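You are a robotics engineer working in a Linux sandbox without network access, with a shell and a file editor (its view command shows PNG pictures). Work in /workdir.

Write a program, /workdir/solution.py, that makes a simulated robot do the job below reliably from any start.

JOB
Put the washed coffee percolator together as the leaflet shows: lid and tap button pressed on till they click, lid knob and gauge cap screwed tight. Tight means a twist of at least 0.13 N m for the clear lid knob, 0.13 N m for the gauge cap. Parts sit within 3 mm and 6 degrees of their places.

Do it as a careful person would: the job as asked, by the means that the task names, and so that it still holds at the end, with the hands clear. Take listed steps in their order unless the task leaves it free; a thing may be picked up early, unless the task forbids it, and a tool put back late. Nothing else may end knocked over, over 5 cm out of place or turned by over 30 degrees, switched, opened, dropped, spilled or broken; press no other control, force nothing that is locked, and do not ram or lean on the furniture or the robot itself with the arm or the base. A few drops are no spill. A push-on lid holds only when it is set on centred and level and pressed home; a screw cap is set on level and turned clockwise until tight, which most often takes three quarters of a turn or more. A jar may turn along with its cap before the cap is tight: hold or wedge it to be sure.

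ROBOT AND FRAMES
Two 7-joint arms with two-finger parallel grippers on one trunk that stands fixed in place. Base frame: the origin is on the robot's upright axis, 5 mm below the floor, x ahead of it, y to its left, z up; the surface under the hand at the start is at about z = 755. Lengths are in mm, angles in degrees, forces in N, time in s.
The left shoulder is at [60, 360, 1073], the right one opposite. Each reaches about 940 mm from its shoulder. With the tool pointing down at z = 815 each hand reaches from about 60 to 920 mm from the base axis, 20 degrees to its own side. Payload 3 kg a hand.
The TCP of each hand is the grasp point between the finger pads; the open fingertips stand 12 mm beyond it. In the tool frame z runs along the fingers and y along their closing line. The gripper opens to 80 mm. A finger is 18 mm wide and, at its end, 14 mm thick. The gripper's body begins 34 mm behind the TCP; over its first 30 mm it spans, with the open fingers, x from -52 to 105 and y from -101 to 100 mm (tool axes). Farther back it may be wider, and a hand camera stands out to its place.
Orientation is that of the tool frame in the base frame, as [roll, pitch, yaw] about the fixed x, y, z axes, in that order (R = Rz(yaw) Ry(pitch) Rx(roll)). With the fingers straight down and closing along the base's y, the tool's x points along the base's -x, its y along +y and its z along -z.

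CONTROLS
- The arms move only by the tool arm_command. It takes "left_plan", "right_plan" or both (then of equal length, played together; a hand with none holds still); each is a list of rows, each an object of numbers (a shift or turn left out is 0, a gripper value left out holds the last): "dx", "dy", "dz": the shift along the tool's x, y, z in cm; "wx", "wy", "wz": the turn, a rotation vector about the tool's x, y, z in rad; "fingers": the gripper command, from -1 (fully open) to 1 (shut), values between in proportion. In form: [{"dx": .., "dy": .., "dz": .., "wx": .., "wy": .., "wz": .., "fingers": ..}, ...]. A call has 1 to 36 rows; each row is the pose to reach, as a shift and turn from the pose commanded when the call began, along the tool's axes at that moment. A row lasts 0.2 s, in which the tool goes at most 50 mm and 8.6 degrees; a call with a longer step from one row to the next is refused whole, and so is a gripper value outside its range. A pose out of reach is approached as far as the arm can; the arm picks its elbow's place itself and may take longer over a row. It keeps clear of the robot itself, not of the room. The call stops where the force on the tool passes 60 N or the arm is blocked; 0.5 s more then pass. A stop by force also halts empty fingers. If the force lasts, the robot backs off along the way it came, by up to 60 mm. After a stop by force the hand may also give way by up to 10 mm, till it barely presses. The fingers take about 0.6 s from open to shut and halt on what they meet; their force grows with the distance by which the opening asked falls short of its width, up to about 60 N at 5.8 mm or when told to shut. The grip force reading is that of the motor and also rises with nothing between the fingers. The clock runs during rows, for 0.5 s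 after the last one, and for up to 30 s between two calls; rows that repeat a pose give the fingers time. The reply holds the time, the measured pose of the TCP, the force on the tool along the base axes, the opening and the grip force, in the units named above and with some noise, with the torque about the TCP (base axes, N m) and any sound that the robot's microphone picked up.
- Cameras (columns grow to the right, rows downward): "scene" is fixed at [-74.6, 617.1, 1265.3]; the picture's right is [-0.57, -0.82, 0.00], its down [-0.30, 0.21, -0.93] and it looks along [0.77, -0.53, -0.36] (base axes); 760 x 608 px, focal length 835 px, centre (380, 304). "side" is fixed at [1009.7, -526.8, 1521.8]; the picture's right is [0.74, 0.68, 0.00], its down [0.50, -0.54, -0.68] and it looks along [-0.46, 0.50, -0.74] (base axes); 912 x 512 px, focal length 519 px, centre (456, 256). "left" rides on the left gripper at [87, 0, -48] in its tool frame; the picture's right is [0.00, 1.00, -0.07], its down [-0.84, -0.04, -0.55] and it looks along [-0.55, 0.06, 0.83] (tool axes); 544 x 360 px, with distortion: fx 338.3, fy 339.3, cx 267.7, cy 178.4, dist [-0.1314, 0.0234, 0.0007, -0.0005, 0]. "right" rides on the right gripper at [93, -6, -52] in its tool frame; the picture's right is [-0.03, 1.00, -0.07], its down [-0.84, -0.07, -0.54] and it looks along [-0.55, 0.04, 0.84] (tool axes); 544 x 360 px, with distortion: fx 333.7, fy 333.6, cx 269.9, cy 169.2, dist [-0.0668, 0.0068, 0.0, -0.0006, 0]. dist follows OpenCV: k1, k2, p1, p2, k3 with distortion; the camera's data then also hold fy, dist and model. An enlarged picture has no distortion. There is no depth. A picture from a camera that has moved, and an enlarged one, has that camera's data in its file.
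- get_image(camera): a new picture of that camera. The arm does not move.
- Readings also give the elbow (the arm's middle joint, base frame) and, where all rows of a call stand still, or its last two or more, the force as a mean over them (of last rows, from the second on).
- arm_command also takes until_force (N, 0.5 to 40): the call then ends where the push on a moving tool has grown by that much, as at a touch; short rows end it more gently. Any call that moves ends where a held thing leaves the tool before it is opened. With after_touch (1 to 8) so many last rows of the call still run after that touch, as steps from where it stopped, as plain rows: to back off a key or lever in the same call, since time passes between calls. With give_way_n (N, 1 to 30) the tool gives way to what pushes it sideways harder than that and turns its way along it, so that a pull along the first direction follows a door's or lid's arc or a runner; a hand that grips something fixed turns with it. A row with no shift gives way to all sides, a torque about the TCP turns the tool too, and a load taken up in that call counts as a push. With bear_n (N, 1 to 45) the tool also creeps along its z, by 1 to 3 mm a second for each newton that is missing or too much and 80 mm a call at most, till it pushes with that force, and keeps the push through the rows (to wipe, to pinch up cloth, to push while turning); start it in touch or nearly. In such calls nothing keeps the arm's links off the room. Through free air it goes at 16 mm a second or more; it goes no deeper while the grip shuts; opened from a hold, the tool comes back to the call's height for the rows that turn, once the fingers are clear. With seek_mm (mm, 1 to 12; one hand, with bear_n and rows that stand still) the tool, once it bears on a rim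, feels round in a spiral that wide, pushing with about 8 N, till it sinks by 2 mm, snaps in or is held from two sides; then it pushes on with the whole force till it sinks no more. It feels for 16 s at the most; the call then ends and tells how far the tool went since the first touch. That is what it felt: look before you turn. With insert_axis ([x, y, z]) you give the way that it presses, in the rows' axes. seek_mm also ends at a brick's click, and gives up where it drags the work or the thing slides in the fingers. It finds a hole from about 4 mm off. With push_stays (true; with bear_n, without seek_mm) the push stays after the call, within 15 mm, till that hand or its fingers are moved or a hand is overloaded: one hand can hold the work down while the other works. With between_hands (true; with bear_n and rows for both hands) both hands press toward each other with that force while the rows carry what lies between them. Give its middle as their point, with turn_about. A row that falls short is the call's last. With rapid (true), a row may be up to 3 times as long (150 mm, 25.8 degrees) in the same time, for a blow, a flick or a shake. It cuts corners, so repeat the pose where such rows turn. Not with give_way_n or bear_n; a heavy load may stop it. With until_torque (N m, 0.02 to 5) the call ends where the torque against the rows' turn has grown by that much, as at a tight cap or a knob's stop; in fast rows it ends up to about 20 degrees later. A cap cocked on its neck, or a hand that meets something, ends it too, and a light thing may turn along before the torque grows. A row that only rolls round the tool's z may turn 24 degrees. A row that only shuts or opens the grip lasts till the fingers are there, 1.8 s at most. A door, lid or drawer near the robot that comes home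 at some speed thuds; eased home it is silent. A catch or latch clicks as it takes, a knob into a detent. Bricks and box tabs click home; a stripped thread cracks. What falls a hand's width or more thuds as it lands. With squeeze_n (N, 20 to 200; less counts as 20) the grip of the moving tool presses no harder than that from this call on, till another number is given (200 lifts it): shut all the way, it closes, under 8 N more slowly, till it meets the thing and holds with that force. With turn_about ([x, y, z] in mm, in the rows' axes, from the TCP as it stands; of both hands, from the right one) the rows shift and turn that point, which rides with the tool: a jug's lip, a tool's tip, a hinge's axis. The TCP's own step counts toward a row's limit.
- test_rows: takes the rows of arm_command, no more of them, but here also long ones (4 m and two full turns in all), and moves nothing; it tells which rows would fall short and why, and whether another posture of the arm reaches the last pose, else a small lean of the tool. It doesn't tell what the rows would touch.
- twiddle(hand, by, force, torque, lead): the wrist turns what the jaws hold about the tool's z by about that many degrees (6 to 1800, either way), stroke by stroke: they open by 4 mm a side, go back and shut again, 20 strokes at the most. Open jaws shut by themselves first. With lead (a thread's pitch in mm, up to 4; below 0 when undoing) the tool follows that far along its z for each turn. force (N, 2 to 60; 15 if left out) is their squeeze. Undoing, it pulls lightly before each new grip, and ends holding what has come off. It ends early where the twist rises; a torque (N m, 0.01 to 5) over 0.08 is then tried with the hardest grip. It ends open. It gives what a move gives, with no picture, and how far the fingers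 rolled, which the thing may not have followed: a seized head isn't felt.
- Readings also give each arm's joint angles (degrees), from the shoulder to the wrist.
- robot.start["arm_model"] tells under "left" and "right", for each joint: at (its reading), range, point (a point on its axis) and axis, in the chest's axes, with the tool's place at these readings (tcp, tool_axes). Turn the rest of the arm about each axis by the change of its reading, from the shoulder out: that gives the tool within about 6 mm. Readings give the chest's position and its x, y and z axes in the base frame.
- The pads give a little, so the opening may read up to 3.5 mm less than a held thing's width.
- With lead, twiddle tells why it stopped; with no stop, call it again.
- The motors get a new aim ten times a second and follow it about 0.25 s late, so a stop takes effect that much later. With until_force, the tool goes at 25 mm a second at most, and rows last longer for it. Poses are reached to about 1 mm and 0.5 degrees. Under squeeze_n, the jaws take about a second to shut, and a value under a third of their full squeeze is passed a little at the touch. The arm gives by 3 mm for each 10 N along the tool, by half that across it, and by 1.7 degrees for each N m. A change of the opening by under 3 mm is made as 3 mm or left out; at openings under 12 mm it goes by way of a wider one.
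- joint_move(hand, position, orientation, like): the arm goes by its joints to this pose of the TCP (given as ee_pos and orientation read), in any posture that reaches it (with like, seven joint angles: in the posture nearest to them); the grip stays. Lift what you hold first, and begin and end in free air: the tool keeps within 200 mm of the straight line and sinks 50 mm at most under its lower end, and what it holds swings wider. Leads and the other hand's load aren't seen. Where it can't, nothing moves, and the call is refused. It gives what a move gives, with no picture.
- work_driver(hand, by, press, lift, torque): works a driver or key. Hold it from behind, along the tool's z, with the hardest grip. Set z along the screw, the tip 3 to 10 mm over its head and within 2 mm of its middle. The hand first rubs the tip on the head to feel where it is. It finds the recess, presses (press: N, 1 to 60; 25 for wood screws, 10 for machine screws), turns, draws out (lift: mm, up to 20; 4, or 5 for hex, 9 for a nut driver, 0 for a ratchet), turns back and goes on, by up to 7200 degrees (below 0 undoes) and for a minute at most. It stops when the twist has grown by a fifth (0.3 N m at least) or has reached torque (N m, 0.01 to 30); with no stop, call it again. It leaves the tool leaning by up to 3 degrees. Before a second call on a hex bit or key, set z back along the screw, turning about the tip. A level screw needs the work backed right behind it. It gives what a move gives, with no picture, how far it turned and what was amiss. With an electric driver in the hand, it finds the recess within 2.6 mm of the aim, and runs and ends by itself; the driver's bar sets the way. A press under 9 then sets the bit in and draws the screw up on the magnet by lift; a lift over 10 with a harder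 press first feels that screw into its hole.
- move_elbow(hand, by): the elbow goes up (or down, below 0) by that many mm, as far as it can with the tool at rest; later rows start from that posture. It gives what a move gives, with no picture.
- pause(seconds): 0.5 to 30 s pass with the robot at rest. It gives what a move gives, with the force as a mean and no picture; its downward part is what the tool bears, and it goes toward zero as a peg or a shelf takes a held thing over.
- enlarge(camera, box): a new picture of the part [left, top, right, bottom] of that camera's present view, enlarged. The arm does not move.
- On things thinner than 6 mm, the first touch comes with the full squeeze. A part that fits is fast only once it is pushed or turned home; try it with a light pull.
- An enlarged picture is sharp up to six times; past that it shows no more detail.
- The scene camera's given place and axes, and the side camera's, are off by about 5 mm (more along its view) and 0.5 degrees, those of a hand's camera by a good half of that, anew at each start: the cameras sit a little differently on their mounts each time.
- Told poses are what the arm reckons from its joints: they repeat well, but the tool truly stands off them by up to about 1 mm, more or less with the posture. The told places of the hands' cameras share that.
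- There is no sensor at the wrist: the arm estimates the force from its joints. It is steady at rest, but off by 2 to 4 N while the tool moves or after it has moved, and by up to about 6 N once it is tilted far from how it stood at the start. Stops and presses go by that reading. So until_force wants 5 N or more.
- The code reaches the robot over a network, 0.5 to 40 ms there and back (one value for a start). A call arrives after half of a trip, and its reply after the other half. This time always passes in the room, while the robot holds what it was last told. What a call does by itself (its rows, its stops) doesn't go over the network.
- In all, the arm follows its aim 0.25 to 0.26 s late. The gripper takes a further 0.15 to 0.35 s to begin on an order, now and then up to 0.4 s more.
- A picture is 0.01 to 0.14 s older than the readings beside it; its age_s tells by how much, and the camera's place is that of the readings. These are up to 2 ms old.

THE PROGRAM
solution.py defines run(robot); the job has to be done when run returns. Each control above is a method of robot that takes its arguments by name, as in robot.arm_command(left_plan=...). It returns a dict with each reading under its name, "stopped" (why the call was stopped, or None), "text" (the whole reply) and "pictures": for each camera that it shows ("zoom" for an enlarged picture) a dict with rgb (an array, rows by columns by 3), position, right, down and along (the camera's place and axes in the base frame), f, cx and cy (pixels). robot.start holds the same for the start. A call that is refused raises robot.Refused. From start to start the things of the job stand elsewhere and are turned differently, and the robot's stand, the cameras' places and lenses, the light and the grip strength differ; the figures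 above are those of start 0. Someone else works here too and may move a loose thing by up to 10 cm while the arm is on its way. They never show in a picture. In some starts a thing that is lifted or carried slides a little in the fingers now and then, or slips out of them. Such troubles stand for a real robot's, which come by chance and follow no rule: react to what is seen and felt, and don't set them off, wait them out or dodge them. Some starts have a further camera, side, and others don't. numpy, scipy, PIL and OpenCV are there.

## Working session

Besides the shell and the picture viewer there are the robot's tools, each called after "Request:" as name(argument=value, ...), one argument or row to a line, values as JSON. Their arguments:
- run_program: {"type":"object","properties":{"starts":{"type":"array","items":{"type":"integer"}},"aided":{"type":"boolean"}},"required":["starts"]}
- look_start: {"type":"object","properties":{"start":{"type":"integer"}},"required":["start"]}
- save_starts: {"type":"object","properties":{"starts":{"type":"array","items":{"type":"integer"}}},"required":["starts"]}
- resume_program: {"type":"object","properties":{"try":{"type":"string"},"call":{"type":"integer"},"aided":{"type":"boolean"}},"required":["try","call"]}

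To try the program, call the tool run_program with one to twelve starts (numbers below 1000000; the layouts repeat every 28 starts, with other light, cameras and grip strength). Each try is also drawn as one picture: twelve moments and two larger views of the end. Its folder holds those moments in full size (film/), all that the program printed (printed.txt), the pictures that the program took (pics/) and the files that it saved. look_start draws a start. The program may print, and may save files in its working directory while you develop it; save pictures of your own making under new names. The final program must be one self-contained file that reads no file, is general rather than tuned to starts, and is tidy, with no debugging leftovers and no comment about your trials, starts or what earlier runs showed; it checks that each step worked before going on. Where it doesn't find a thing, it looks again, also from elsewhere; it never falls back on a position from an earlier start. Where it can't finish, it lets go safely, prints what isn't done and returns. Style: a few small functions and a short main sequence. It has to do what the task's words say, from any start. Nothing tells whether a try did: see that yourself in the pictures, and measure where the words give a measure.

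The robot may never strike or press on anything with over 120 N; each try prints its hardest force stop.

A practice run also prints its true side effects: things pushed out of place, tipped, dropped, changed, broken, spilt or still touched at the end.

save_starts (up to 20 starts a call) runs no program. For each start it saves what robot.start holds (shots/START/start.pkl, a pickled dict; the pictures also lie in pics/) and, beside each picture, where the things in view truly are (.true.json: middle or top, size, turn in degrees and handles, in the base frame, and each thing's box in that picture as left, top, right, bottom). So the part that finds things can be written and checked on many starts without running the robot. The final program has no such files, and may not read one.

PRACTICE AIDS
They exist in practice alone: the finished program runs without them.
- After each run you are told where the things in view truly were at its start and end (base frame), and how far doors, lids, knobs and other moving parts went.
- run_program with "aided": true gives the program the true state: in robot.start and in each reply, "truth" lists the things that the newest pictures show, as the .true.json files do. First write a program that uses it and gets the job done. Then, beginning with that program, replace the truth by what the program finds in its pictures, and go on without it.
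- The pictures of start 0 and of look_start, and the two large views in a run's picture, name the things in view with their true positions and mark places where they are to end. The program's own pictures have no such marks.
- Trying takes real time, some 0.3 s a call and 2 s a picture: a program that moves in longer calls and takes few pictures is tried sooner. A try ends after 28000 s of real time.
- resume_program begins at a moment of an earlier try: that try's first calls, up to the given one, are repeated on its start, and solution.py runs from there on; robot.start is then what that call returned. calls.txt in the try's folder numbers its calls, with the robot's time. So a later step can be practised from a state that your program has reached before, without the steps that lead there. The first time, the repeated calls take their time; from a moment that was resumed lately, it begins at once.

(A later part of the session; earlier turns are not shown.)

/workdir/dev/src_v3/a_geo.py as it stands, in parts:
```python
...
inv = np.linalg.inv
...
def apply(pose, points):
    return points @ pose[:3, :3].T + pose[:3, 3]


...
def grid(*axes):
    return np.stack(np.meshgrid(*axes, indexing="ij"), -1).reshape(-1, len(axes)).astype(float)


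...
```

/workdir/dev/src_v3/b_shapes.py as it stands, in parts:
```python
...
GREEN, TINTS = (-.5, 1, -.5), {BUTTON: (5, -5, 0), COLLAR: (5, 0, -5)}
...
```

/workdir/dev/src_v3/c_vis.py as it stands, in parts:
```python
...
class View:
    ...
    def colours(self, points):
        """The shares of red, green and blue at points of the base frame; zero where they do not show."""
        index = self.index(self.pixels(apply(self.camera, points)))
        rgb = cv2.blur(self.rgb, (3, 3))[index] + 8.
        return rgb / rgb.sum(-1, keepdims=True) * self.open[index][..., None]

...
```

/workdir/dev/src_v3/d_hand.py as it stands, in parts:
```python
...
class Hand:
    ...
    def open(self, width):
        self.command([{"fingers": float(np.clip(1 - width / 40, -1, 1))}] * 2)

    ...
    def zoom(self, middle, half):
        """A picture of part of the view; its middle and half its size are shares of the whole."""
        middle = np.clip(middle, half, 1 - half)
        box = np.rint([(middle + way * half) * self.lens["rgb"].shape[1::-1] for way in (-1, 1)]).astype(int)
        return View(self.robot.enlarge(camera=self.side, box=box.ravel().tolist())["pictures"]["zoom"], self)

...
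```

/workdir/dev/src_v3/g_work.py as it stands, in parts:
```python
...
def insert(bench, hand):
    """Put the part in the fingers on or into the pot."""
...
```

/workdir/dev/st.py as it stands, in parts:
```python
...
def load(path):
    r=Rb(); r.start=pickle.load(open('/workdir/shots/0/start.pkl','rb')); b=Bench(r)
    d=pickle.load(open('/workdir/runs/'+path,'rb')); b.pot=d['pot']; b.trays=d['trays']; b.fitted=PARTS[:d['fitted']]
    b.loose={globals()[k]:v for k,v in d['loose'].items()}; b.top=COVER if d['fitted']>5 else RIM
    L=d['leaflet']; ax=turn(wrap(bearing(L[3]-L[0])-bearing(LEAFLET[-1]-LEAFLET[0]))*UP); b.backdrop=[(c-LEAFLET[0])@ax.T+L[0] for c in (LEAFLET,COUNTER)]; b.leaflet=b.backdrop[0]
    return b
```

View /workdir/runs/075_start250/film.png

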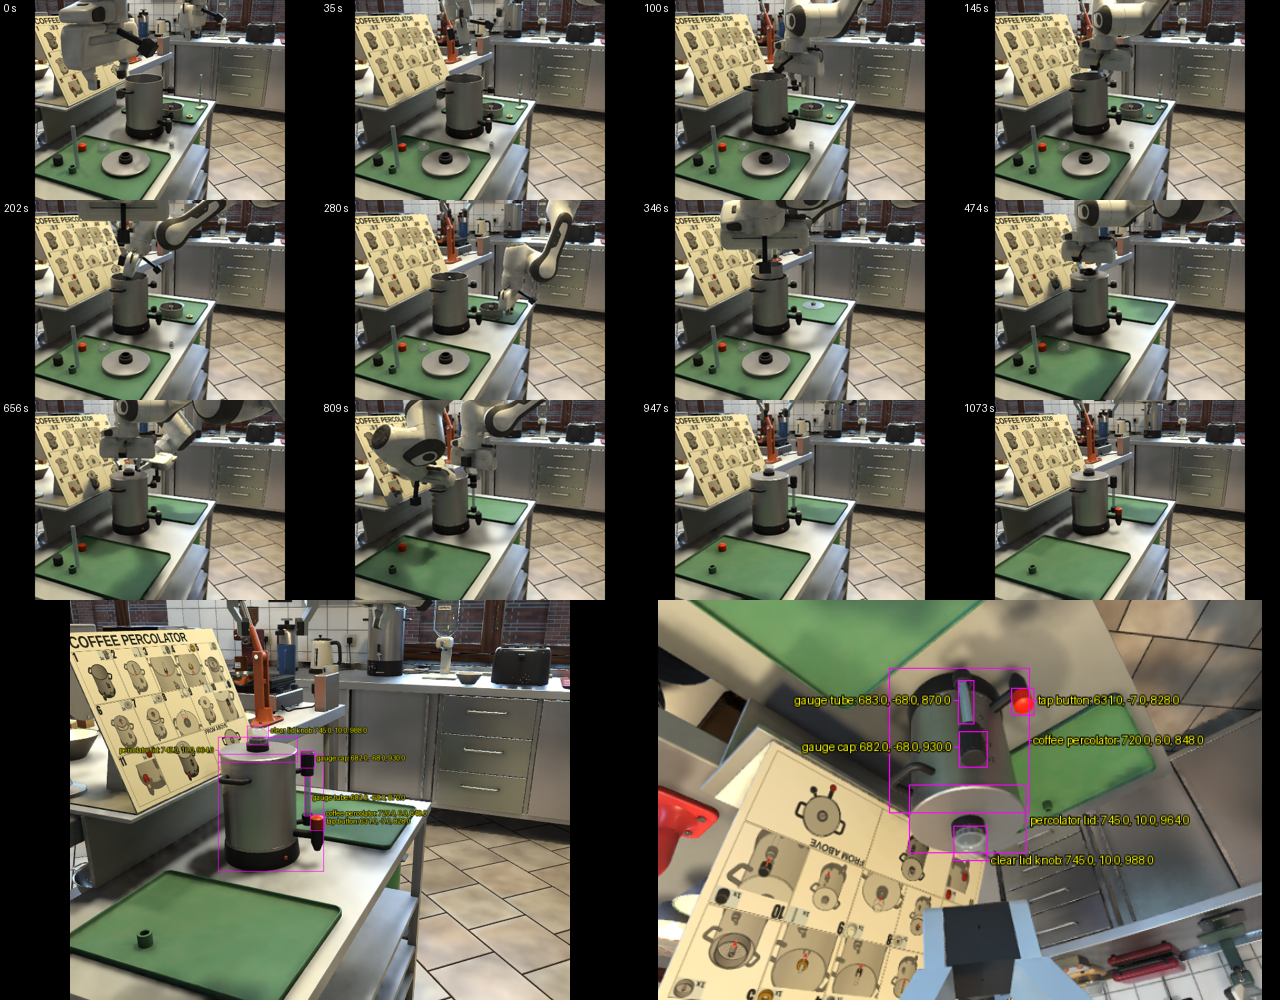

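Request:
run_program(
  starts=[254,255,256,257,258,259,260,261,262,263],
)

```text
start 254: the program ran to its end; ended at 1022 s after 632 calls; force stops 0; side effects: none; picture: runs/076_start254/film.png
truly, at the start (base frame, mm): coffee percolator middle [730.0, 100.0, 863.0], turned -80.0 degrees; pump stem middle [585.0, 321.0, 843.0], turned 30.0 degrees; basket spring middle [640.0, 284.0, 771.0], turned 126.0 degrees; brass collar middle [753.0, 427.0, 766.0], turned -133.0 degrees; coffee basket middle [719.0, 346.0, 783.0], turned 41.0 degrees; spreader plate middle [834.0, 467.0, 770.0], turned 127.0 degrees; gauge tube middle [744.0, -236.0, 829.0], turned -154.0 degrees; percolator lid middle [854.0, -114.0, 778.0], turned 167.0 degrees; clear lid knob middle [705.0, -127.0, 776.0], turned -15.0 degrees; gauge cap middle [673.0, -243.0, 775.0], turned -174.0 degrees; tap button middle [640.0, -163.0, 773.0], turned -131.0 degrees
truly, at the end (base frame, mm): coffee percolator middle [729.0, 100.0, 863.0], turned -81.0 degrees; pump stem middle [755.0, 103.0, 884.0], turned 54.0 degrees; basket spring middle [754.0, 103.0, 883.0], turned 103.0 degrees; brass collar middle [755.0, 103.0, 898.0], turned -125.0 degrees; coffee basket middle [755.0, 103.0, 925.0], turned 17.0 degrees; spreader plate middle [756.0, 104.0, 956.0], turned 62.0 degrees; gauge tube middle [694.0, 25.0, 885.0], turned -103.0 degrees; percolator lid middle [755.0, 104.0, 979.0], turned -158.0 degrees; clear lid knob middle [755.0, 104.0, 1003.0], turned -126.0 degrees; gauge cap middle [693.0, 25.0, 945.0], turned 66.0 degrees; tap button middle [641.0, 85.0, 843.0], turned 44.0 degrees
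truly, parts that move: mash mill crank turns from 0 (shut) to 360 (open) degrees: -0 at the start, -0 to -0 on the way, -0 at the end
The percolator is put together.

start 255: the program ran to its end; ended at 516 s after 312 calls; force stops 0; side effects: none; picture: runs/076_start255/film.png
truly, at the start (base frame, mm): coffee percolator middle [705.0, -68.0, 854.0], turned -88.0 degrees; pump stem middle [637.0, 228.0, 836.0], turned -32.0 degrees; basket spring middle [791.0, 66.0, 765.0], turned 166.0 degrees; brass collar middle [585.0, 247.0, 760.0], turned 151.0 degrees; coffee basket middle [727.0, 123.0, 776.0], turned 75.0 degrees; spreader plate middle [814.0, 247.0, 766.0], turned 143.0 degrees; gauge tube middle [603.0, -378.0, 821.0], turned 97.0 degrees; percolator lid middle [749.0, -278.0, 771.0], turned 32.0 degrees; clear lid knob middle [622.0, -220.0, 769.0], turned -65.0 degrees; gauge cap middle [561.0, -351.0, 768.0], turned -94.0 degrees; tap button middle [576.0, -248.0, 766.0], turned -47.0 degrees; green parts tray middle [733.0, 179.0, 757.0], turned -97.0 degrees; green parts tray middle [691.0, -309.0, 762.0], turned -91.0 degrees
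truly, at the end (base frame, mm): coffee percolator middle [705.0, -68.0, 854.0], turned -88.0 degrees; pump stem middle [729.0, -67.0, 875.0], turned 3.0 degrees; basket spring middle [728.0, -66.0, 874.0], turned -147.0 degrees; brass collar middle [729.0, -66.0, 888.0], turned -57.0 degrees; coffee basket middle [729.0, -66.0, 915.0], turned 62.0 degrees; spreader plate middle [812.0, 241.0, 766.0], turned 147.0 degrees; gauge tube middle [603.0, -378.0, 821.0], turned 97.0 degrees; percolator lid middle [749.0, -278.0, 771.0], turned 32.0 degrees; clear lid knob middle [622.0, -220.0, 769.0], turned -65.0 degrees; gauge cap middle [561.0, -351.0, 768.0], turned -94.0 degrees; tap button middle [576.0, -248.0, 766.0], turned -47.0 degrees
truly, parts that move: mash mill crank turns from 0 (shut) to 360 (open) degrees: -0 at the start, -0 to -0 on the way, -0 at the end
Trouble: the spreader plate is stuck fast in the tray's rim
Trouble: the spreader plate is stuck fast in the tray's rim
Trouble: the spreader plate is stuck fast in the tray's rim
Not done: spreader plate, lid, lid knob, gauge tube, gauge cap, tap button

start 256: the program ran to its end; ended at 1200 s after 707 calls; force stops 0; side effects: none; picture: runs/076_start256/film.png
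truly, at the start (base frame, mm): coffee percolator middle [472.0, -65.0, 856.0], turned -90.0 degrees; pump stem middle [667.0, -329.0, 837.0], turned -154.0 degrees; basket spring middle [460.0, -243.0, 768.0], turned 110.0 degrees; brass collar middle [552.0, -381.0, 763.0], turned -80.0 degrees; coffee basket middle [550.0, -255.0, 779.0], turned 178.0 degrees; spreader plate middle [459.0, -350.0, 767.0], turned 130.0 degrees; gauge tube middle [634.0, 277.0, 823.0], turned -27.0 degrees; percolator lid middle [456.0, 229.0, 774.0], turned -135.0 degrees; clear lid knob middle [589.0, 159.0, 772.0], turned 123.0 degrees; gauge cap middle [669.0, 194.0, 771.0], turned 62.0 degrees; tap button middle [638.0, 140.0, 769.0], turned -109.0 degrees; green parts tray middle [551.0, 216.0, 765.0], turned 72.0 degrees; green parts tray middle [544.0, -328.0, 760.0], turned 79.0 degrees; coffee percolator leaflet middle [761.0, -59.0, 1040.0], turned -95.0 degrees; cheese bowl middle [917.0, -464.0, 912.0], turned -131.0 degrees
truly, at the end (base frame, mm): coffee percolator middle [470.0, -61.0, 856.0], turned -92.0 degrees; pump stem middle [495.0, -62.0, 877.0], turned -111.0 degrees; basket spring middle [494.0, -61.0, 875.0], turned 62.0 degrees; brass collar middle [494.0, -61.0, 890.0], turned -112.0 degrees; coffee basket middle [495.0, -61.0, 916.0], turned -79.0 degrees; spreader plate middle [495.0, -62.0, 945.0], turned 53.0 degrees; gauge tube middle [422.0, -124.0, 878.0], turned -78.0 degrees; percolator lid middle [495.0, -62.0, 968.0], turned -78.0 degrees; clear lid knob middle [495.0, -62.0, 991.0], turned -4.0 degrees; gauge cap middle [422.0, -124.0, 935.0], turned -66.0 degrees; tap button middle [384.0, -57.0, 837.0], turned -127.0 degrees
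Trouble: stopped in row 4 (left hand): the held thing left the tool; the commanded pose is now the measured one
The percolator is put together.

start 257: the program ran to its end; ended at 1072 s after 648 calls; force stops 0; side effects: none; picture: runs/076_start257/film.png
truly, at the start (base frame, mm): coffee percolator middle [583.0, 11.0, 848.0], turned -99.0 degrees; pump stem middle [648.0, 380.0, 829.0], turned 163.0 degrees; basket spring middle [528.0, 219.0, 759.0], turned -141.0 degrees; brass collar middle [511.0, 395.0, 754.0], turned 54.0 degrees; coffee basket middle [621.0, 286.0, 771.0], turned 130.0 degrees; spreader plate middle [739.0, 304.0, 758.0], turned -56.0 degrees; gauge tube middle [502.0, -347.0, 815.0], turned 131.0 degrees; percolator lid middle [645.0, -267.0, 766.0], turned 11.0 degrees; clear lid knob middle [508.0, -217.0, 764.0], turned -140.0 degrees; gauge cap middle [448.0, -329.0, 763.0], turned -108.0 degrees; tap button middle [443.0, -214.0, 760.0], turned 140.0 degrees; coffee percolator leaflet middle [846.0, -5.0, 1031.0], turned -93.0 degrees; green parts tray middle [635.0, 295.0, 752.0], turned -99.0 degrees; green parts tray middle [576.0, -291.0, 757.0], turned -93.0 degrees; mash mill crank middle [1033.0, 76.0, 1060.0], turned to -0.0 degrees (shut 0.0, open 360.0)
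truly, at the end (base frame, mm): coffee percolator middle [583.0, 4.0, 848.0], turned -82.0 degrees; pump stem middle [607.0, 6.0, 869.0], turned 127.0 degrees; basket spring middle [608.0, 6.0, 868.0], turned -120.0 degrees; brass collar middle [607.0, 7.0, 882.0], turned 150.0 degrees; coffee basket middle [607.0, 6.0, 908.0], turned 106.0 degrees; spreader plate middle [607.0, 6.0, 938.0], turned -71.0 degrees; gauge tube middle [546.0, -68.0, 870.0], turned -167.0 degrees; percolator lid middle [608.0, 7.0, 960.0], turned 33.0 degrees; clear lid knob middle [608.0, 7.0, 983.0], turned 108.0 degrees; gauge cap middle [546.0, -67.0, 927.0], turned 69.0 degrees; tap button middle [498.0, -8.0, 829.0], turned 102.0 degrees
truly, parts that move: mash mill crank turns from 0 (shut) to 360 (open) degrees: -0 at the start, -0 to -0 on the way, -0 at the end
The percolator is put together.

start 258: the program ran to its end; ended at 1167 s after 684 calls; force stops 0; side effects: none; picture: runs/076_start258/film.png
truly, at the start (base frame, mm): coffee percolator middle [723.0, 96.0, 855.0], turned -69.0 degrees; pump stem middle [734.0, 411.0, 775.0], turned 117.0 degrees; basket spring middle [807.0, 254.0, 768.0], turned 84.0 degrees; brass collar middle [604.0, 291.0, 764.0], turned 93.0 degrees; coffee basket middle [687.0, 288.0, 780.0], turned -83.0 degrees; spreader plate middle [725.0, 424.0, 771.0], turned 17.0 degrees; gauge tube middle [720.0, -219.0, 822.0], turned 3.0 degrees; percolator lid middle [827.0, -161.0, 775.0], turned -3.0 degrees; clear lid knob middle [728.0, -100.0, 773.0], turned -19.0 degrees; gauge cap middle [655.0, -212.0, 772.0], turned -58.0 degrees; tap button middle [645.0, -127.0, 770.0], turned -169.0 degrees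; green parts tray middle [689.0, 341.0, 761.0], turned -83.0 degrees; green parts tray middle [776.0, -166.0, 766.0], turned -86.0 degrees
truly, at the end (base frame, mm): coffee percolator middle [727.0, 29.0, 855.0], turned -78.0 degrees; pump stem middle [750.0, 33.0, 875.0], turned -145.0 degrees; basket spring middle [750.0, 33.0, 873.0], turned 49.0 degrees; brass collar middle [750.0, 33.0, 887.0], turned 45.0 degrees; coffee basket middle [751.0, 33.0, 912.0], turned -71.0 degrees; spreader plate middle [750.0, 34.0, 941.0], turned 20.0 degrees; gauge tube middle [696.0, -42.0, 876.0], turned 21.0 degrees; percolator lid middle [751.0, 34.0, 963.0], turned -37.0 degrees; clear lid knob middle [751.0, 34.0, 986.0], turned -125.0 degrees; gauge cap middle [696.0, -42.0, 932.0], turned 160.0 degrees; tap button middle [645.0, 12.0, 836.0], turned -140.0 degrees; coffee percolator leaflet middle [966.0, 122.0, 1041.0], turned -83.0 degrees
truly, parts that move: mash mill crank turns from 0 (shut) to 360 (open) degrees: -0 at the start, -0 to -0 on the way, -0 at the end; cheese grater crank turns from 0 (shut) to 360 (open) degrees: -0 at the start, -0 to -0 on the way, -0 at the end
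The percolator is put together.

start 259: the program ran to its end; ended at 1100 s after 663 calls; force stops 0; side effects: none; picture: runs/076_start259/film.png
truly, at the start (base frame, mm): coffee percolator middle [591.0, -7.0, 852.0], turned -102.0 degrees; pump stem middle [577.0, -189.0, 833.0], turned 59.0 degrees; basket spring middle [519.0, -393.0, 763.0], turned -96.0 degrees; brass collar middle [763.0, -354.0, 758.0], turned -64.0 degrees; coffee basket middle [587.0, -315.0, 774.0], turned 75.0 degrees; spreader plate middle [701.0, -210.0, 762.0], turned -85.0 degrees; gauge tube middle [545.0, 175.0, 819.0], turned 71.0 degrees; percolator lid middle [687.0, 282.0, 769.0], turned 0.0 degrees; clear lid knob middle [540.0, 321.0, 767.0], turned 104.0 degrees; gauge cap middle [512.0, 173.0, 767.0], turned 39.0 degrees; tap button middle [476.0, 260.0, 764.0], turned -146.0 degrees; green parts tray middle [616.0, 238.0, 760.0], turned -85.0 degrees; coffee percolator leaflet middle [841.0, -24.0, 1035.0], turned -94.0 degrees; green parts tray middle [613.0, -271.0, 755.0], turned -85.0 degrees; cheese grater crank middle [1012.0, -316.0, 1057.0], turned to -0.0 degrees (shut 0.0, open 360.0); cheese bowl middle [961.0, -474.0, 907.0], turned -169.0 degrees
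truly, at the end (base frame, mm): coffee percolator middle [585.0, -16.0, 852.0], turned -84.0 degrees; pump stem middle [610.0, -14.0, 873.0], turned 79.0 degrees; basket spring middle [611.0, -15.0, 872.0], turned -74.0 degrees; brass collar middle [610.0, -14.0, 887.0], turned 61.0 degrees; coffee basket middle [611.0, -14.0, 913.0], turned 110.0 degrees; spreader plate middle [611.0, -13.0, 943.0], turned -4.0 degrees; gauge tube middle [545.0, -86.0, 874.0], turned 28.0 degrees; percolator lid middle [610.0, -13.0, 965.0], turned -42.0 degrees; clear lid knob middle [610.0, -13.0, 989.0], turned -10.0 degrees; gauge cap middle [545.0, -86.0, 932.0], turned -2.0 degrees; tap button middle [498.0, -24.0, 833.0], turned 25.0 degrees
truly, parts that move: cheese grater crank turns from 0 (shut) to 360 (open) degrees: -0 at the start, -0 to -0 on the way, -0 at the end; mash mill crank turns from 0 (shut) to 360 (open) degrees: -0 at the start, -0 to -0 on the way, -0 at the end
The percolator is put together.

start 260: the program ran to its end; ended at 875 s after 483 calls; force stops 0; side effects: perk dome on the floor; perk gauge on the floor; perk gauge cap on the floor; perk button on the floor; picture: runs/076_start260/film.png
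truly, at the start (base frame, mm): coffee percolator middle [429.0, -86.0, 849.0], turned -82.0 degrees; pump stem middle [380.0, -375.0, 830.0], turned -1.0 degrees; basket spring middle [623.0, -388.0, 761.0], turned 116.0 degrees; brass collar middle [265.0, 49.0, 757.0], turned -3.0 degrees; coffee basket middle [438.0, -290.0, 772.0], turned -179.0 degrees; spreader plate middle [547.0, -252.0, 760.0], turned -71.0 degrees; gauge tube middle [367.0, 144.0, 816.0], turned 13.0 degrees; percolator lid middle [451.0, 237.0, 767.0], turned -162.0 degrees; clear lid knob middle [340.0, 238.0, 765.0], turned -66.0 degrees; gauge cap middle [293.0, 157.0, 764.0], turned -28.0 degrees; tap button middle [283.0, 243.0, 762.0], turned 121.0 degrees; coffee percolator leaflet middle [675.0, -44.0, 1033.0], turned -85.0 degrees; cheese grater crank middle [887.0, -308.0, 1055.0], turned to -0.0 degrees (shut 0.0, open 360.0); mash mill crank middle [850.0, 61.0, 1061.0], turned to -0.0 degrees (shut 0.0, open 360.0); green parts tray middle [473.0, -329.0, 753.0], turned -71.0 degrees; green parts tray middle [408.0, 198.0, 758.0], turned -79.0 degrees
truly, at the end (base frame, mm): coffee percolator middle [355.0, -139.0, 849.0], turned -83.0 degrees; pump stem middle [382.0, -146.0, 871.0], turned -65.0 degrees; basket spring middle [382.0, -147.0, 870.0], turned 158.0 degrees; brass collar middle [561.0, -23.0, 757.0], turned 79.0 degrees; coffee basket middle [438.0, -291.0, 772.0], turned -179.0 degrees; spreader plate middle [547.0, -253.0, 760.0], turned -71.0 degrees; gauge tube middle [-1242.0, 1427.0, 2.0], turned -9.0 degrees; percolator lid middle [382.0, 239.0, 768.0], turned -76.0 degrees; clear lid knob middle [-1268.0, 1743.0, 15.0], turned 118.0 degrees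; gauge cap middle [194.0, 447.0, 10.0], turned 132.0 degrees; tap button middle [-1177.0, 576.0, 9.0], turned 11.0 degrees
truly, parts that move: cheese grater crank turns from 0 (shut) to 360 (open) degrees: -0 at the start, -0 to -0 on the way, -0 at the end; mash mill crank turns from 0 (shut) to 360 (open) degrees: -0 at the start, -0 to -0 on the way, -0 at the end
Trouble: the brass collar is stuck fast in the tray's rim
Trouble: the right hand fell short
Trouble: stopped in row 9 (left hand): the arm was blocked (forearm on something outside); the commanded pose is now the measured one
Trouble: something is in the way of the brass collar
Trouble: stopped in row 6 (left hand): the arm was blocked (forearm on something outside); the commanded pose is now the measured one
Trouble: stopped in row 7 (left hand): the arm was blocked (forearm on something outside); the commanded pose is now the measured one
Trouble: the left hand fell short
Trouble: stopped in row 6 (left hand): the arm was blocked (forearm on something outside); the commanded pose is now the measured one
Not done: brass collar, coffee basket, spreader plate, lid, lid knob, gauge tube, gauge cap, tap button

start 261: the program ran to its end; ended at 1197 s after 704 calls; force stops 0; side effects: none; picture: runs/076_start261/film.png
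truly, at the start (base frame, mm): coffee percolator middle [575.0, 142.0, 845.0], turned -103.0 degrees; pump stem middle [669.0, -208.0, 826.0], turned -50.0 degrees; basket spring middle [752.0, -26.0, 756.0], turned -143.0 degrees; brass collar middle [764.0, -207.0, 751.0], turned -33.0 degrees; coffee basket middle [670.0, -90.0, 767.0], turned 155.0 degrees; spreader plate middle [553.0, -107.0, 755.0], turned -155.0 degrees; gauge tube middle [685.0, 456.0, 811.0], turned 12.0 degrees; percolator lid middle [537.0, 385.0, 762.0], turned -167.0 degrees; clear lid knob middle [674.0, 341.0, 760.0], turned -26.0 degrees; gauge cap middle [716.0, 472.0, 759.0], turned 171.0 degrees; tap button middle [741.0, 387.0, 757.0], turned 102.0 degrees; green parts tray middle [628.0, 404.0, 753.0], turned 101.0 degrees; green parts tray middle [673.0, -128.0, 748.0], turned 98.0 degrees; coffee percolator leaflet middle [865.0, 150.0, 1027.0], turned -88.0 degrees
truly, at the end (base frame, mm): coffee percolator middle [648.0, 196.0, 845.0], turned -84.0 degrees; pump stem middle [672.0, 199.0, 865.0], turned -29.0 degrees; basket spring middle [673.0, 199.0, 864.0], turned 147.0 degrees; brass collar middle [673.0, 198.0, 879.0], turned -89.0 degrees; coffee basket middle [672.0, 198.0, 905.0], turned 177.0 degrees; spreader plate middle [672.0, 198.0, 935.0], turned -60.0 degrees; gauge tube middle [609.0, 126.0, 866.0], turned -53.0 degrees; percolator lid middle [673.0, 199.0, 957.0], turned -117.0 degrees; clear lid knob middle [673.0, 199.0, 981.0], turned -37.0 degrees; gauge cap middle [609.0, 126.0, 924.0], turned -140.0 degrees; tap button middle [562.0, 187.0, 825.0], turned -162.0 degrees; coffee percolator leaflet middle [867.0, 150.0, 1027.0], turned -88.0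 degrees
truly, parts that move: mash mill crank turns from 0 (shut) to 360 (open) degrees: -0 at the start, -0 to -0 on the way, -0 at the end
The percolator is put together.

start 262: the program ran to its end; ended at 1045 s after 648 calls; force stops 0; side effects: none; picture: runs/076_start262/film.png
truly, at the start (base frame, mm): coffee percolator middle [686.0, 61.0, 855.0], turned -89.0 degrees; pump stem middle [756.0, 241.0, 837.0], turned 132.0 degrees; basket spring middle [555.0, 250.0, 769.0], turned -23.0 degrees; brass collar middle [772.0, 382.0, 764.0], turned -26.0 degrees; coffee basket middle [648.0, 263.0, 780.0], turned -108.0 degrees; spreader plate middle [661.0, 379.0, 768.0], turned 161.0 degrees; gauge tube middle [543.0, -276.0, 823.0], turned 72.0 degrees; percolator lid middle [700.0, -189.0, 775.0], turned -135.0 degrees; clear lid knob middle [572.0, -152.0, 773.0], turned 27.0 degrees; gauge cap middle [500.0, -221.0, 772.0], turned -168.0 degrees; tap button middle [492.0, -116.0, 770.0], turned 109.0 degrees; green parts tray middle [620.0, -203.0, 766.0], turned -101.0 degrees; green parts tray middle [665.0, 307.0, 762.0], turned -93.0 degrees; coffee percolator leaflet middle [883.0, 34.0, 1041.0], turned -95.0 degrees
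truly, at the end (base frame, mm): coffee percolator middle [686.0, 60.0, 855.0], turned -85.0 degrees; pump stem middle [710.0, 62.0, 875.0], turned 47.0 degrees; basket spring middle [712.0, 62.0, 874.0], turned -93.0 degrees; brass collar middle [711.0, 61.0, 888.0], turned -6.0 degrees; coffee basket middle [711.0, 62.0, 913.0], turned -119.0 degrees; spreader plate middle [710.0, 62.0, 942.0], turned 166.0 degrees; gauge tube middle [647.0, -8.0, 876.0], turned 88.0 degrees; percolator lid middle [710.0, 62.0, 964.0], turned -131.0 degrees; clear lid knob middle [710.0, 62.0, 987.0], turned -18.0 degrees; gauge cap middle [647.0, -7.0, 932.0], turned -126.0 degrees; tap button middle [602.0, 52.0, 836.0], turned -50.0 degrees; coffee percolator leaflet middle [883.0, 34.0, 1041.0], turned -95.0 degrees; green parts tray middle [665.0, 307.0, 762.0], turned -93.0 degrees
truly, parts that move: mash mill crank turns from 0 (shut) to 360 (open) degrees: -0 at the start, -0 to -0 on the way, -0 at the end
The percolator is put together.

start 263: the program ran to its end; ended at 1279 s after 779 calls; force stops 0; side effects: none; picture: runs/076_start263/film.png
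truly, at the start (base frame, mm): coffee percolator middle [553.0, 116.0, 857.0], turned -89.0 degrees; pump stem middle [672.0, 371.0, 840.0], turned 105.0 degrees; basket spring middle [445.0, 338.0, 772.0], turned -139.0 degrees; brass collar middle [525.0, 476.0, 767.0], turned 44.0 degrees; coffee basket middle [541.0, 370.0, 783.0], turned -61.0 degrees; spreader plate middle [669.0, 452.0, 771.0], turned 25.0 degrees; gauge tube middle [657.0, -200.0, 825.0], turned 142.0 degrees; percolator lid middle [710.0, -74.0, 777.0], turned 100.0 degrees; clear lid knob middle [604.0, -111.0, 776.0], turned 175.0 degrees; gauge cap middle [564.0, -212.0, 775.0], turned -80.0 degrees; tap button middle [544.0, -152.0, 772.0], turned -99.0 degrees; green parts tray middle [585.0, 423.0, 764.0], turned -93.0 degrees; green parts tray middle [672.0, -126.0, 769.0], turned -69.0 degrees; coffee percolator leaflet middle [848.0, 161.0, 1044.0], turned -84.0 degrees
truly, at the end (base frame, mm): coffee percolator middle [564.0, 114.0, 857.0], turned -83.0 degrees; pump stem middle [589.0, 116.0, 877.0], turned 81.0 degrees; basket spring middle [589.0, 115.0, 876.0], turned -148.0 degrees; brass collar middle [589.0, 115.0, 890.0], turned 95.0 degrees; coffee basket middle [588.0, 116.0, 916.0], turned -69.0 degrees; spreader plate middle [588.0, 116.0, 945.0], turned -13.0 degrees; gauge tube middle [528.0, 45.0, 878.0], turned 161.0 degrees; percolator lid middle [588.0, 116.0, 966.0], turned 180.0 degrees; clear lid knob middle [588.0, 116.0, 989.0], turned 86.0 degrees; gauge cap middle [527.0, 45.0, 935.0], turned -39.0 degrees; tap button middle [480.0, 103.0, 839.0], turned 90.0 degrees
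truly, parts that move: mash mill crank turns from 0 (shut) to 360 (open) degrees: -0 at the start, -0 to -0 on the way, -0 at the end; cheese grater crank turns from 0 (shut) to 360 (open) degrees: -0 at the start, -0 to -0 on the way, -0 at the end
Trouble: the tap button did not click
Trouble: the tap button did not click
Trouble: the tap button did not click
Trouble: the tap button cannot be reached safely
The percolator is put together.
```

View /workdir/runs/076_start260/film.png

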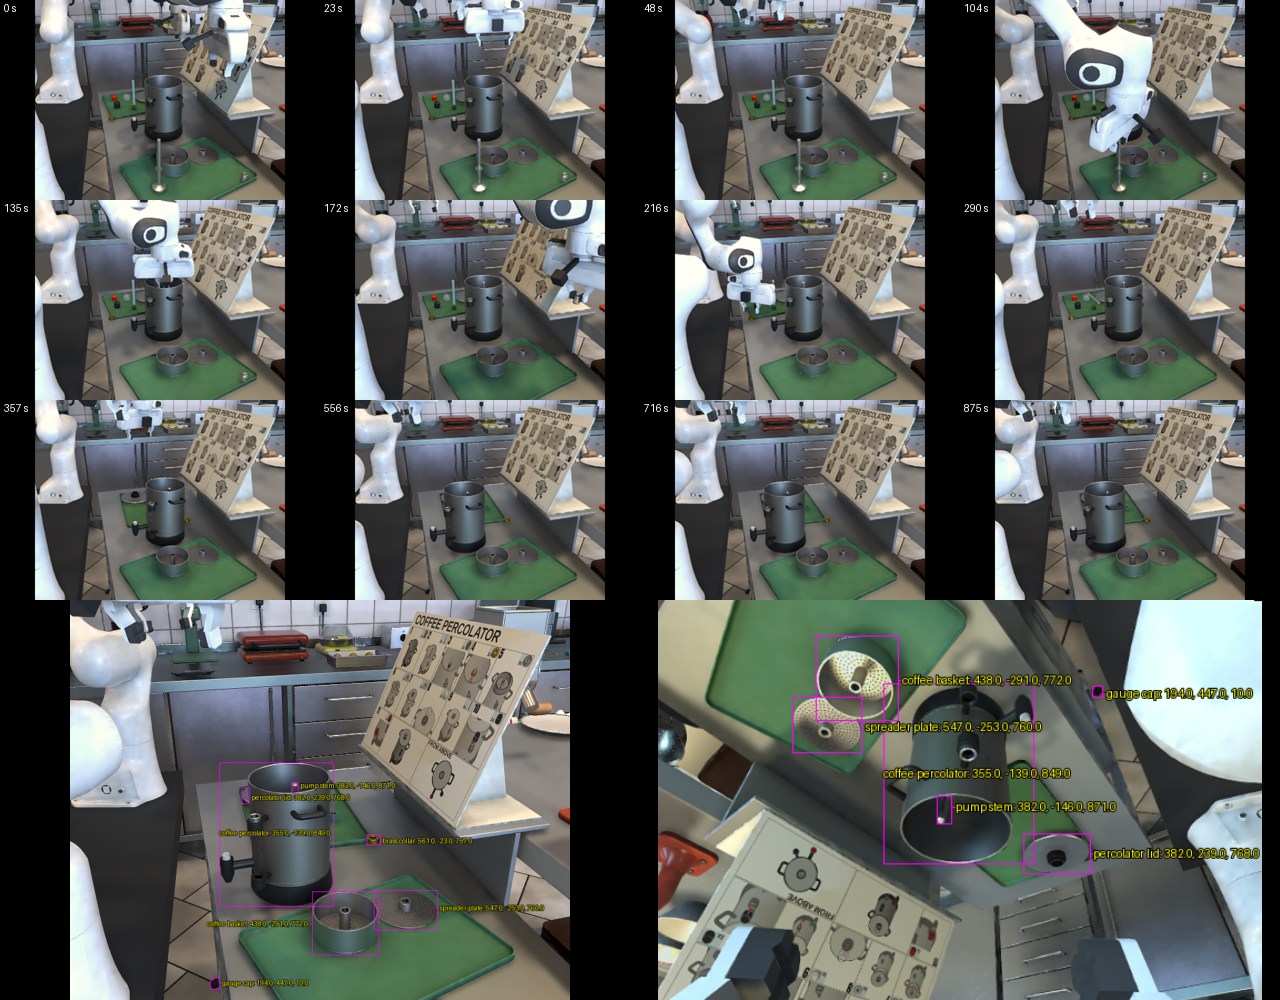

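View /workdir/runs/076_start263/film.png

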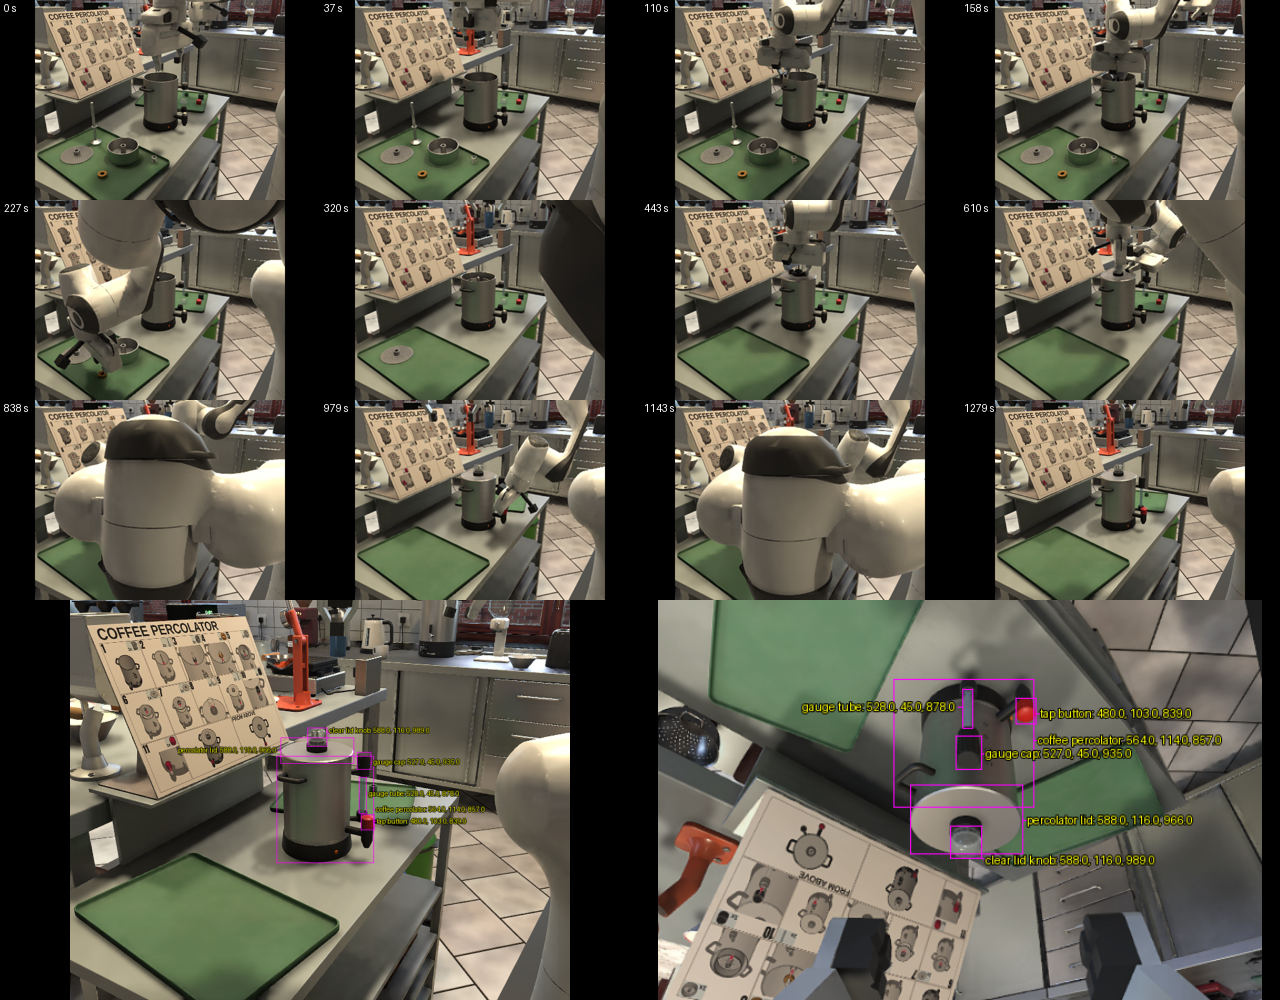

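```bash
cd /workdir; awk '$2>200 && $2<362' runs/076_start260/calls.txt | awk '{printf "%s:%s:%s ", $1,$2,substr($4,1,3)}'; echo; grep -c enlarge runs/076_start260/calls.txt; ls runs/076_start260/pics/*.png | sed 's/.*pics.//; s/_zoom.png//' | tr '\n' ' '
```

```text
124:202.3:arm 125:204.7:arm 126:210.8:arm 127:212.9:arm 128:212.9:enl 129:215.7:arm 130:215.7:enl 131:217.4:arm 132:219.5:arm 133:220.9:arm 134:222.4:arm 135:223.7:arm 136:223.7:enl 137:225.6:arm 138:226.9:arm 139:231.4:arm 140:232.8:arm 141:238.7:arm 142:239.6:arm 143:241.9:arm 144:241.9:enl 145:242.0:enl 146:244.5:arm 147:244.5:enl 148:244.6:enl 149:244.6:enl 150:244.6:enl 151:244.6:enl 152:247.6:arm 153:247.6:enl 154:247.6:enl 155:247.7:enl 156:247.7:enl 157:247.7:enl 158:250.5:arm 159:252.4:arm 160:252.4:enl 161:252.4:enl 162:252.4:enl 163:252.5:enl 164:252.5:enl 165:255.4:arm 166:255.4:enl 167:255.5:enl 168:255.5:enl 169:255.5:enl 170:255.6:enl 171:258.3:arm 172:289.6:arm 173:291.9:arm 174:295.3:arm 175:297.4:arm 176:297.4:enl 177:300.1:arm 178:300.1:enl 179:301.9:arm 180:304.0:arm 181:305.1:arm 182:306.4:arm 183:307.9:arm 184:309.3:arm 185:309.3:enl 186:313.4:arm 187:316.0:arm 188:318.7:arm 189:320.3:arm 190:321.8:arm 191:323.8:arm 192:326.3:arm 193:327.2:arm 194:329.8:arm 195:329.8:enl 196:329.8:enl 197:332.5:arm 198:334.4:arm 199:334.4:enl 200:334.4:enl 201:337.0:arm 202:339.1:arm 203:339.1:enl 204:339.2:enl 205:342.5:arm 206:342.5:enl 207:345.5:arm 208:348.2:arm 209:348.2:enl 210:351.2:arm 211:354.2:arm 212:354.2:enl 213:354.2:enl 214:354.2:enl 215:354.3:enl 216:354.3:enl 217:357.2:arm 218:357.3:enl 219:357.3:enl 220:357.3:enl 221:357.4:enl 222:357.4:enl 223:359.5:arm 
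235
000_left.png 000_right.png 000_scene.png 000_side.png 004 005 010 013 015 017 020 022 025 027 029 032 034 037 038 039 042 043 044 045 046 048 049 050 051 052 056 057 058 059 060 063 064 065 066 067 074 076 092 093 094 106 108 109 114 116 123 130 131 132 143 145 146 152 155 161 170 171 174 175 176 177 178 180 181 182 183 184 187 188 189 190 191 193 194 195 196 197 205 207 215 226 227 230 231 235 236 238 241 244 245 246 247 248 251 252 253 254 255 258 259 260 261 262 264 265 266 267 268 286 287 291 297 298 300 301 302 303 304 306 307 308 309 310 313 314 315 316 317 319 320 321 322 323 340 341 346 348 356 357 359 363 366 367 368 369 370 372 373 374 375 376 379 380 381 382 383 385 386 387 388 389 395 401 402 404 407 410 411 412 413 414 417 418 419 420 421 424 425 426 427 428 430 431 432 433 434 440 446 447 449 452 455 456 457 458 459 461 462 463 464 465 469 470 471 472 473 475 476 477 478 479 489 490 492 493 494 495 496 498 499 500 501 502 505 506 507 508 509 511 512 513 514 515 521 
```

```bash
cd /workdir && python3 - <<'E'
import glob,cv2,numpy as np
c=[int(l.split()[0]) for l in open('runs/076_start260/calls.txt') if 'enlarge' in l]
P=sorted(glob.glob('runs/076_start260/pics/*zoom.png')); print(len(c),len(P)); M=dict(zip(c,P))
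ims=[cv2.resize(cv2.imread(M[n]),(500,331)) for n in (128,130,136,176,178,185)]
cv2.imwrite('/tmp/a.png',np.vstack([np.hstack(ims[:3]),np.hstack(ims[3:])])); print([M[n] for n in (130,136,178,185)])
E
```

```text
235 235
['runs/076_start260/pics/155_zoom.png', 'runs/076_start260/pics/161_zoom.png', 'runs/076_start260/pics/207_zoom.png', 'runs/076_start260/pics/215_zoom.png']
```

View /tmp/a.png

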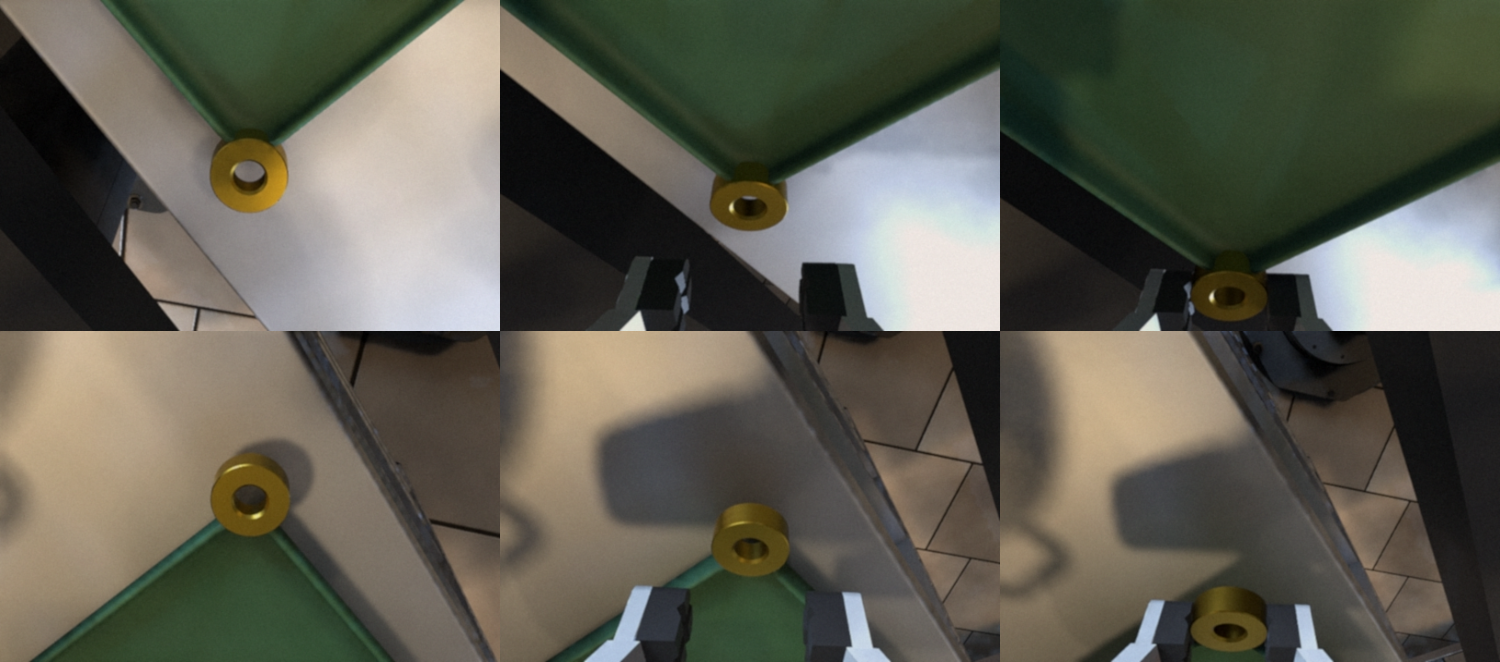

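```bash
cd /workdir && cat > dev/tc2.py <<'E'
import sys; sys.path.insert(0,'dev')
from fv import *
import re
rows=[]
for f in sorted(glob.glob('runs/*/lift*.pkl')):
    try: a,b=map(unpack,pickle.load(open(f,'rb')))
    except Exception as e: continue
    spots = apply(inv(a.camera), grid(range(-100, 101, 2), range(-70, 71, 2), [130]))
    was, now = a.colours(spots), b.colours(spots); ok=was.any(1)&now.any(1)
    ch=(abs((now-was)@GREEN)>.055)&ok; g=(np.maximum(was@GREEN,now@GREEN)>.055)&ok
    rows.append((ch.mean(),g.mean(),ch.mean()/(g.mean()+.02),ok.mean(),f[5:]))
print(len(rows))
for r in sorted(rows,key=lambda r:-r[2])[:32]: print('%.4f g %.3f rel %.3f ok %.2f %s'%r)
E
OMP_NUM_THREADS=1 python3 dev/tc2.py; grep -h "stuck" runs/0[5-7]*/log.txt | cut -c1-120 | sort | uniq -c | sort -rn | head -20
```

```text
60
0.1424 g 0.367 rel 0.368 ok 0.68 058_start232/lift182.pkl
0.1671 g 0.574 rel 0.281 ok 0.71 058_start236/lift197.pkl
0.1658 g 0.573 rel 0.279 ok 0.71 058_start236/lift151.pkl
0.0740 g 0.348 rel 0.201 ok 0.40 058_start242/lift222.pkl
0.0715 g 0.355 rel 0.191 ok 0.42 058_start242/lift272.pkl
0.0399 g 0.190 rel 0.190 ok 0.75 071_start62/lift73.pkl
0.0315 g 0.258 rel 0.114 ok 0.55 058_start227/lift292.pkl
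0.0318 g 0.269 rel 0.110 ok 0.55 058_start227/lift243.pkl
0.0251 g 0.222 rel 0.104 ok 0.74 070_start62/lift73.pkl
0.0304 g 0.398 rel 0.073 ok 0.51 061_start184/lift114.pkl
0.0194 g 0.255 rel 0.071 ok 0.59 061_start239/lift110.pkl
0.0183 g 0.319 rel 0.054 ok 0.68 070_start174/lift73.pkl
0.0174 g 0.314 rel 0.052 ok 0.68 061_start174/lift116.pkl
0.0130 g 0.260 rel 0.046 ok 0.69 071_start183/lift111.pkl
0.0086 g 0.226 rel 0.035 ok 0.55 058_start239/lift103.pkl
0.0070 g 0.179 rel 0.035 ok 0.70 071_start184/lift74.pkl
0.0117 g 0.340 rel 0.033 ok 0.70 061_start239/lift160.pkl
0.0068 g 0.236 rel 0.027 ok 0.69 061_start183/lift154.pkl
0.0043 g 0.165 rel 0.023 ok 0.30 058_start194/lift116.pkl
0.0029 g 0.135 rel 0.019 ok 0.27 058_start241/lift73.pkl
0.0036 g 0.183 rel 0.018 ok 0.71 070_start184/lift74.pkl
0.0021 g 0.135 rel 0.014 ok 0.28 061_start241/lift70.pkl
0.0039 g 0.451 rel 0.008 ok 0.77 058_start227/lift106.pkl
0.0020 g 0.280 rel 0.007 ok 0.36 071_start184/lift199.pkl
0.0015 g 0.286 rel 0.005 ok 0.73 061_start211/lift105.pkl
0.0011 g 0.239 rel 0.004 ok 0.75 070_start100/lift72.pkl
0.0015 g 0.346 rel 0.004 ok 0.52 071_start174/lift294.pkl
0.0007 g 0.252 rel 0.003 ok 0.74 071_start72/lift74.pkl
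0.0006 g 0.212 rel 0.002 ok 0.74 071_start62/lift119.pkl
0.0008 g 0.364 rel 0.002 ok 0.53 058_start230/lift276.pkl
0.0004 g 0.248 rel 0.002 ok 0.75 070_start72/lift74.pkl
0.0004 g 0.294 rel 0.001 ok 0.79 071_start71/lift102.pkl
      1 #76 t120 !! TROUBLE the pump stem is stuck fast in the tray's rim @ ['fetch', 'move_aside', 'pick', 'try_lifting'] true 
      1 #76 t119 !! TROUBLE the pump stem is stuck fast in the tray's rim @ ['fetch', 'move_aside', 'pick', 'try_lifting'] true 
      1 #295 t461 !! TROUBLE the spreader plate is stuck fast in the tray's rim @ ['fetch', 'pick', 'try_lifting'] true [811.0, 
      1 #275 t425 !! TROUBLE the spreader plate is stuck fast in the tray's rim @ ['fetch', 'pick', 'try_lifting'] true [901.0, 
      1 #268 t437 !! TROUBLE the brass collar is stuck fast in the tray's rim @ ['fetch', 'pick', 'try_lifting'] true [265.0, 51
      1 #251 t430 !! TROUBLE the basket spring is stuck fast in the tray's rim @ ['fetch', 'pick', 'try_lifting'] true [744.0, 2
      1 #246 t393 !! TROUBLE the spreader plate is stuck fast in the tray's rim @ ['fetch', 'pick', 'try_lifting'] true [812.0, 
      1 #225 t351 !! TROUBLE the spreader plate is stuck fast in the tray's rim @ ['fetch', 'pick', 'try_lifting'] true [902.0, 
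      1 #222 t334 !! TROUBLE the spreader plate is stuck fast in the tray's rim @ ['fetch', 'pick', 'try_lifting'] true [901.0, 
      1 #200 t354 !! TROUBLE the basket spring is stuck fast in the tray's rim @ ['fetch', 'pick', 'try_lifting'] true [744.0, 2
      1 #185 t299 !! TROUBLE the brass collar is stuck fast in the tray's rim @ ['fetch', 'pick', 'try_lifting'] true [270.0, 57
      1 #154 t280 !! TROUBLE the basket spring is stuck fast in the tray's rim @ ['fetch', 'pick', 'try_lifting'] true [745.0, 2
      1 #119 t189 !! TROUBLE the pump stem is stuck fast in the tray's rim @ ['fetch', 'move_aside', 'pick', 'try_lifting'] true
      1 #117 t188 !! TROUBLE the spreader plate is stuck fast in the tray's rim @ ['fetch', 'move_aside', 'pick', 'try_lifting']
      1 #113 t217 !! TROUBLE the pump stem is stuck fast in the tray's rim @ ['fetch', 'move_aside', 'pick', 'try_lifting'] true
```

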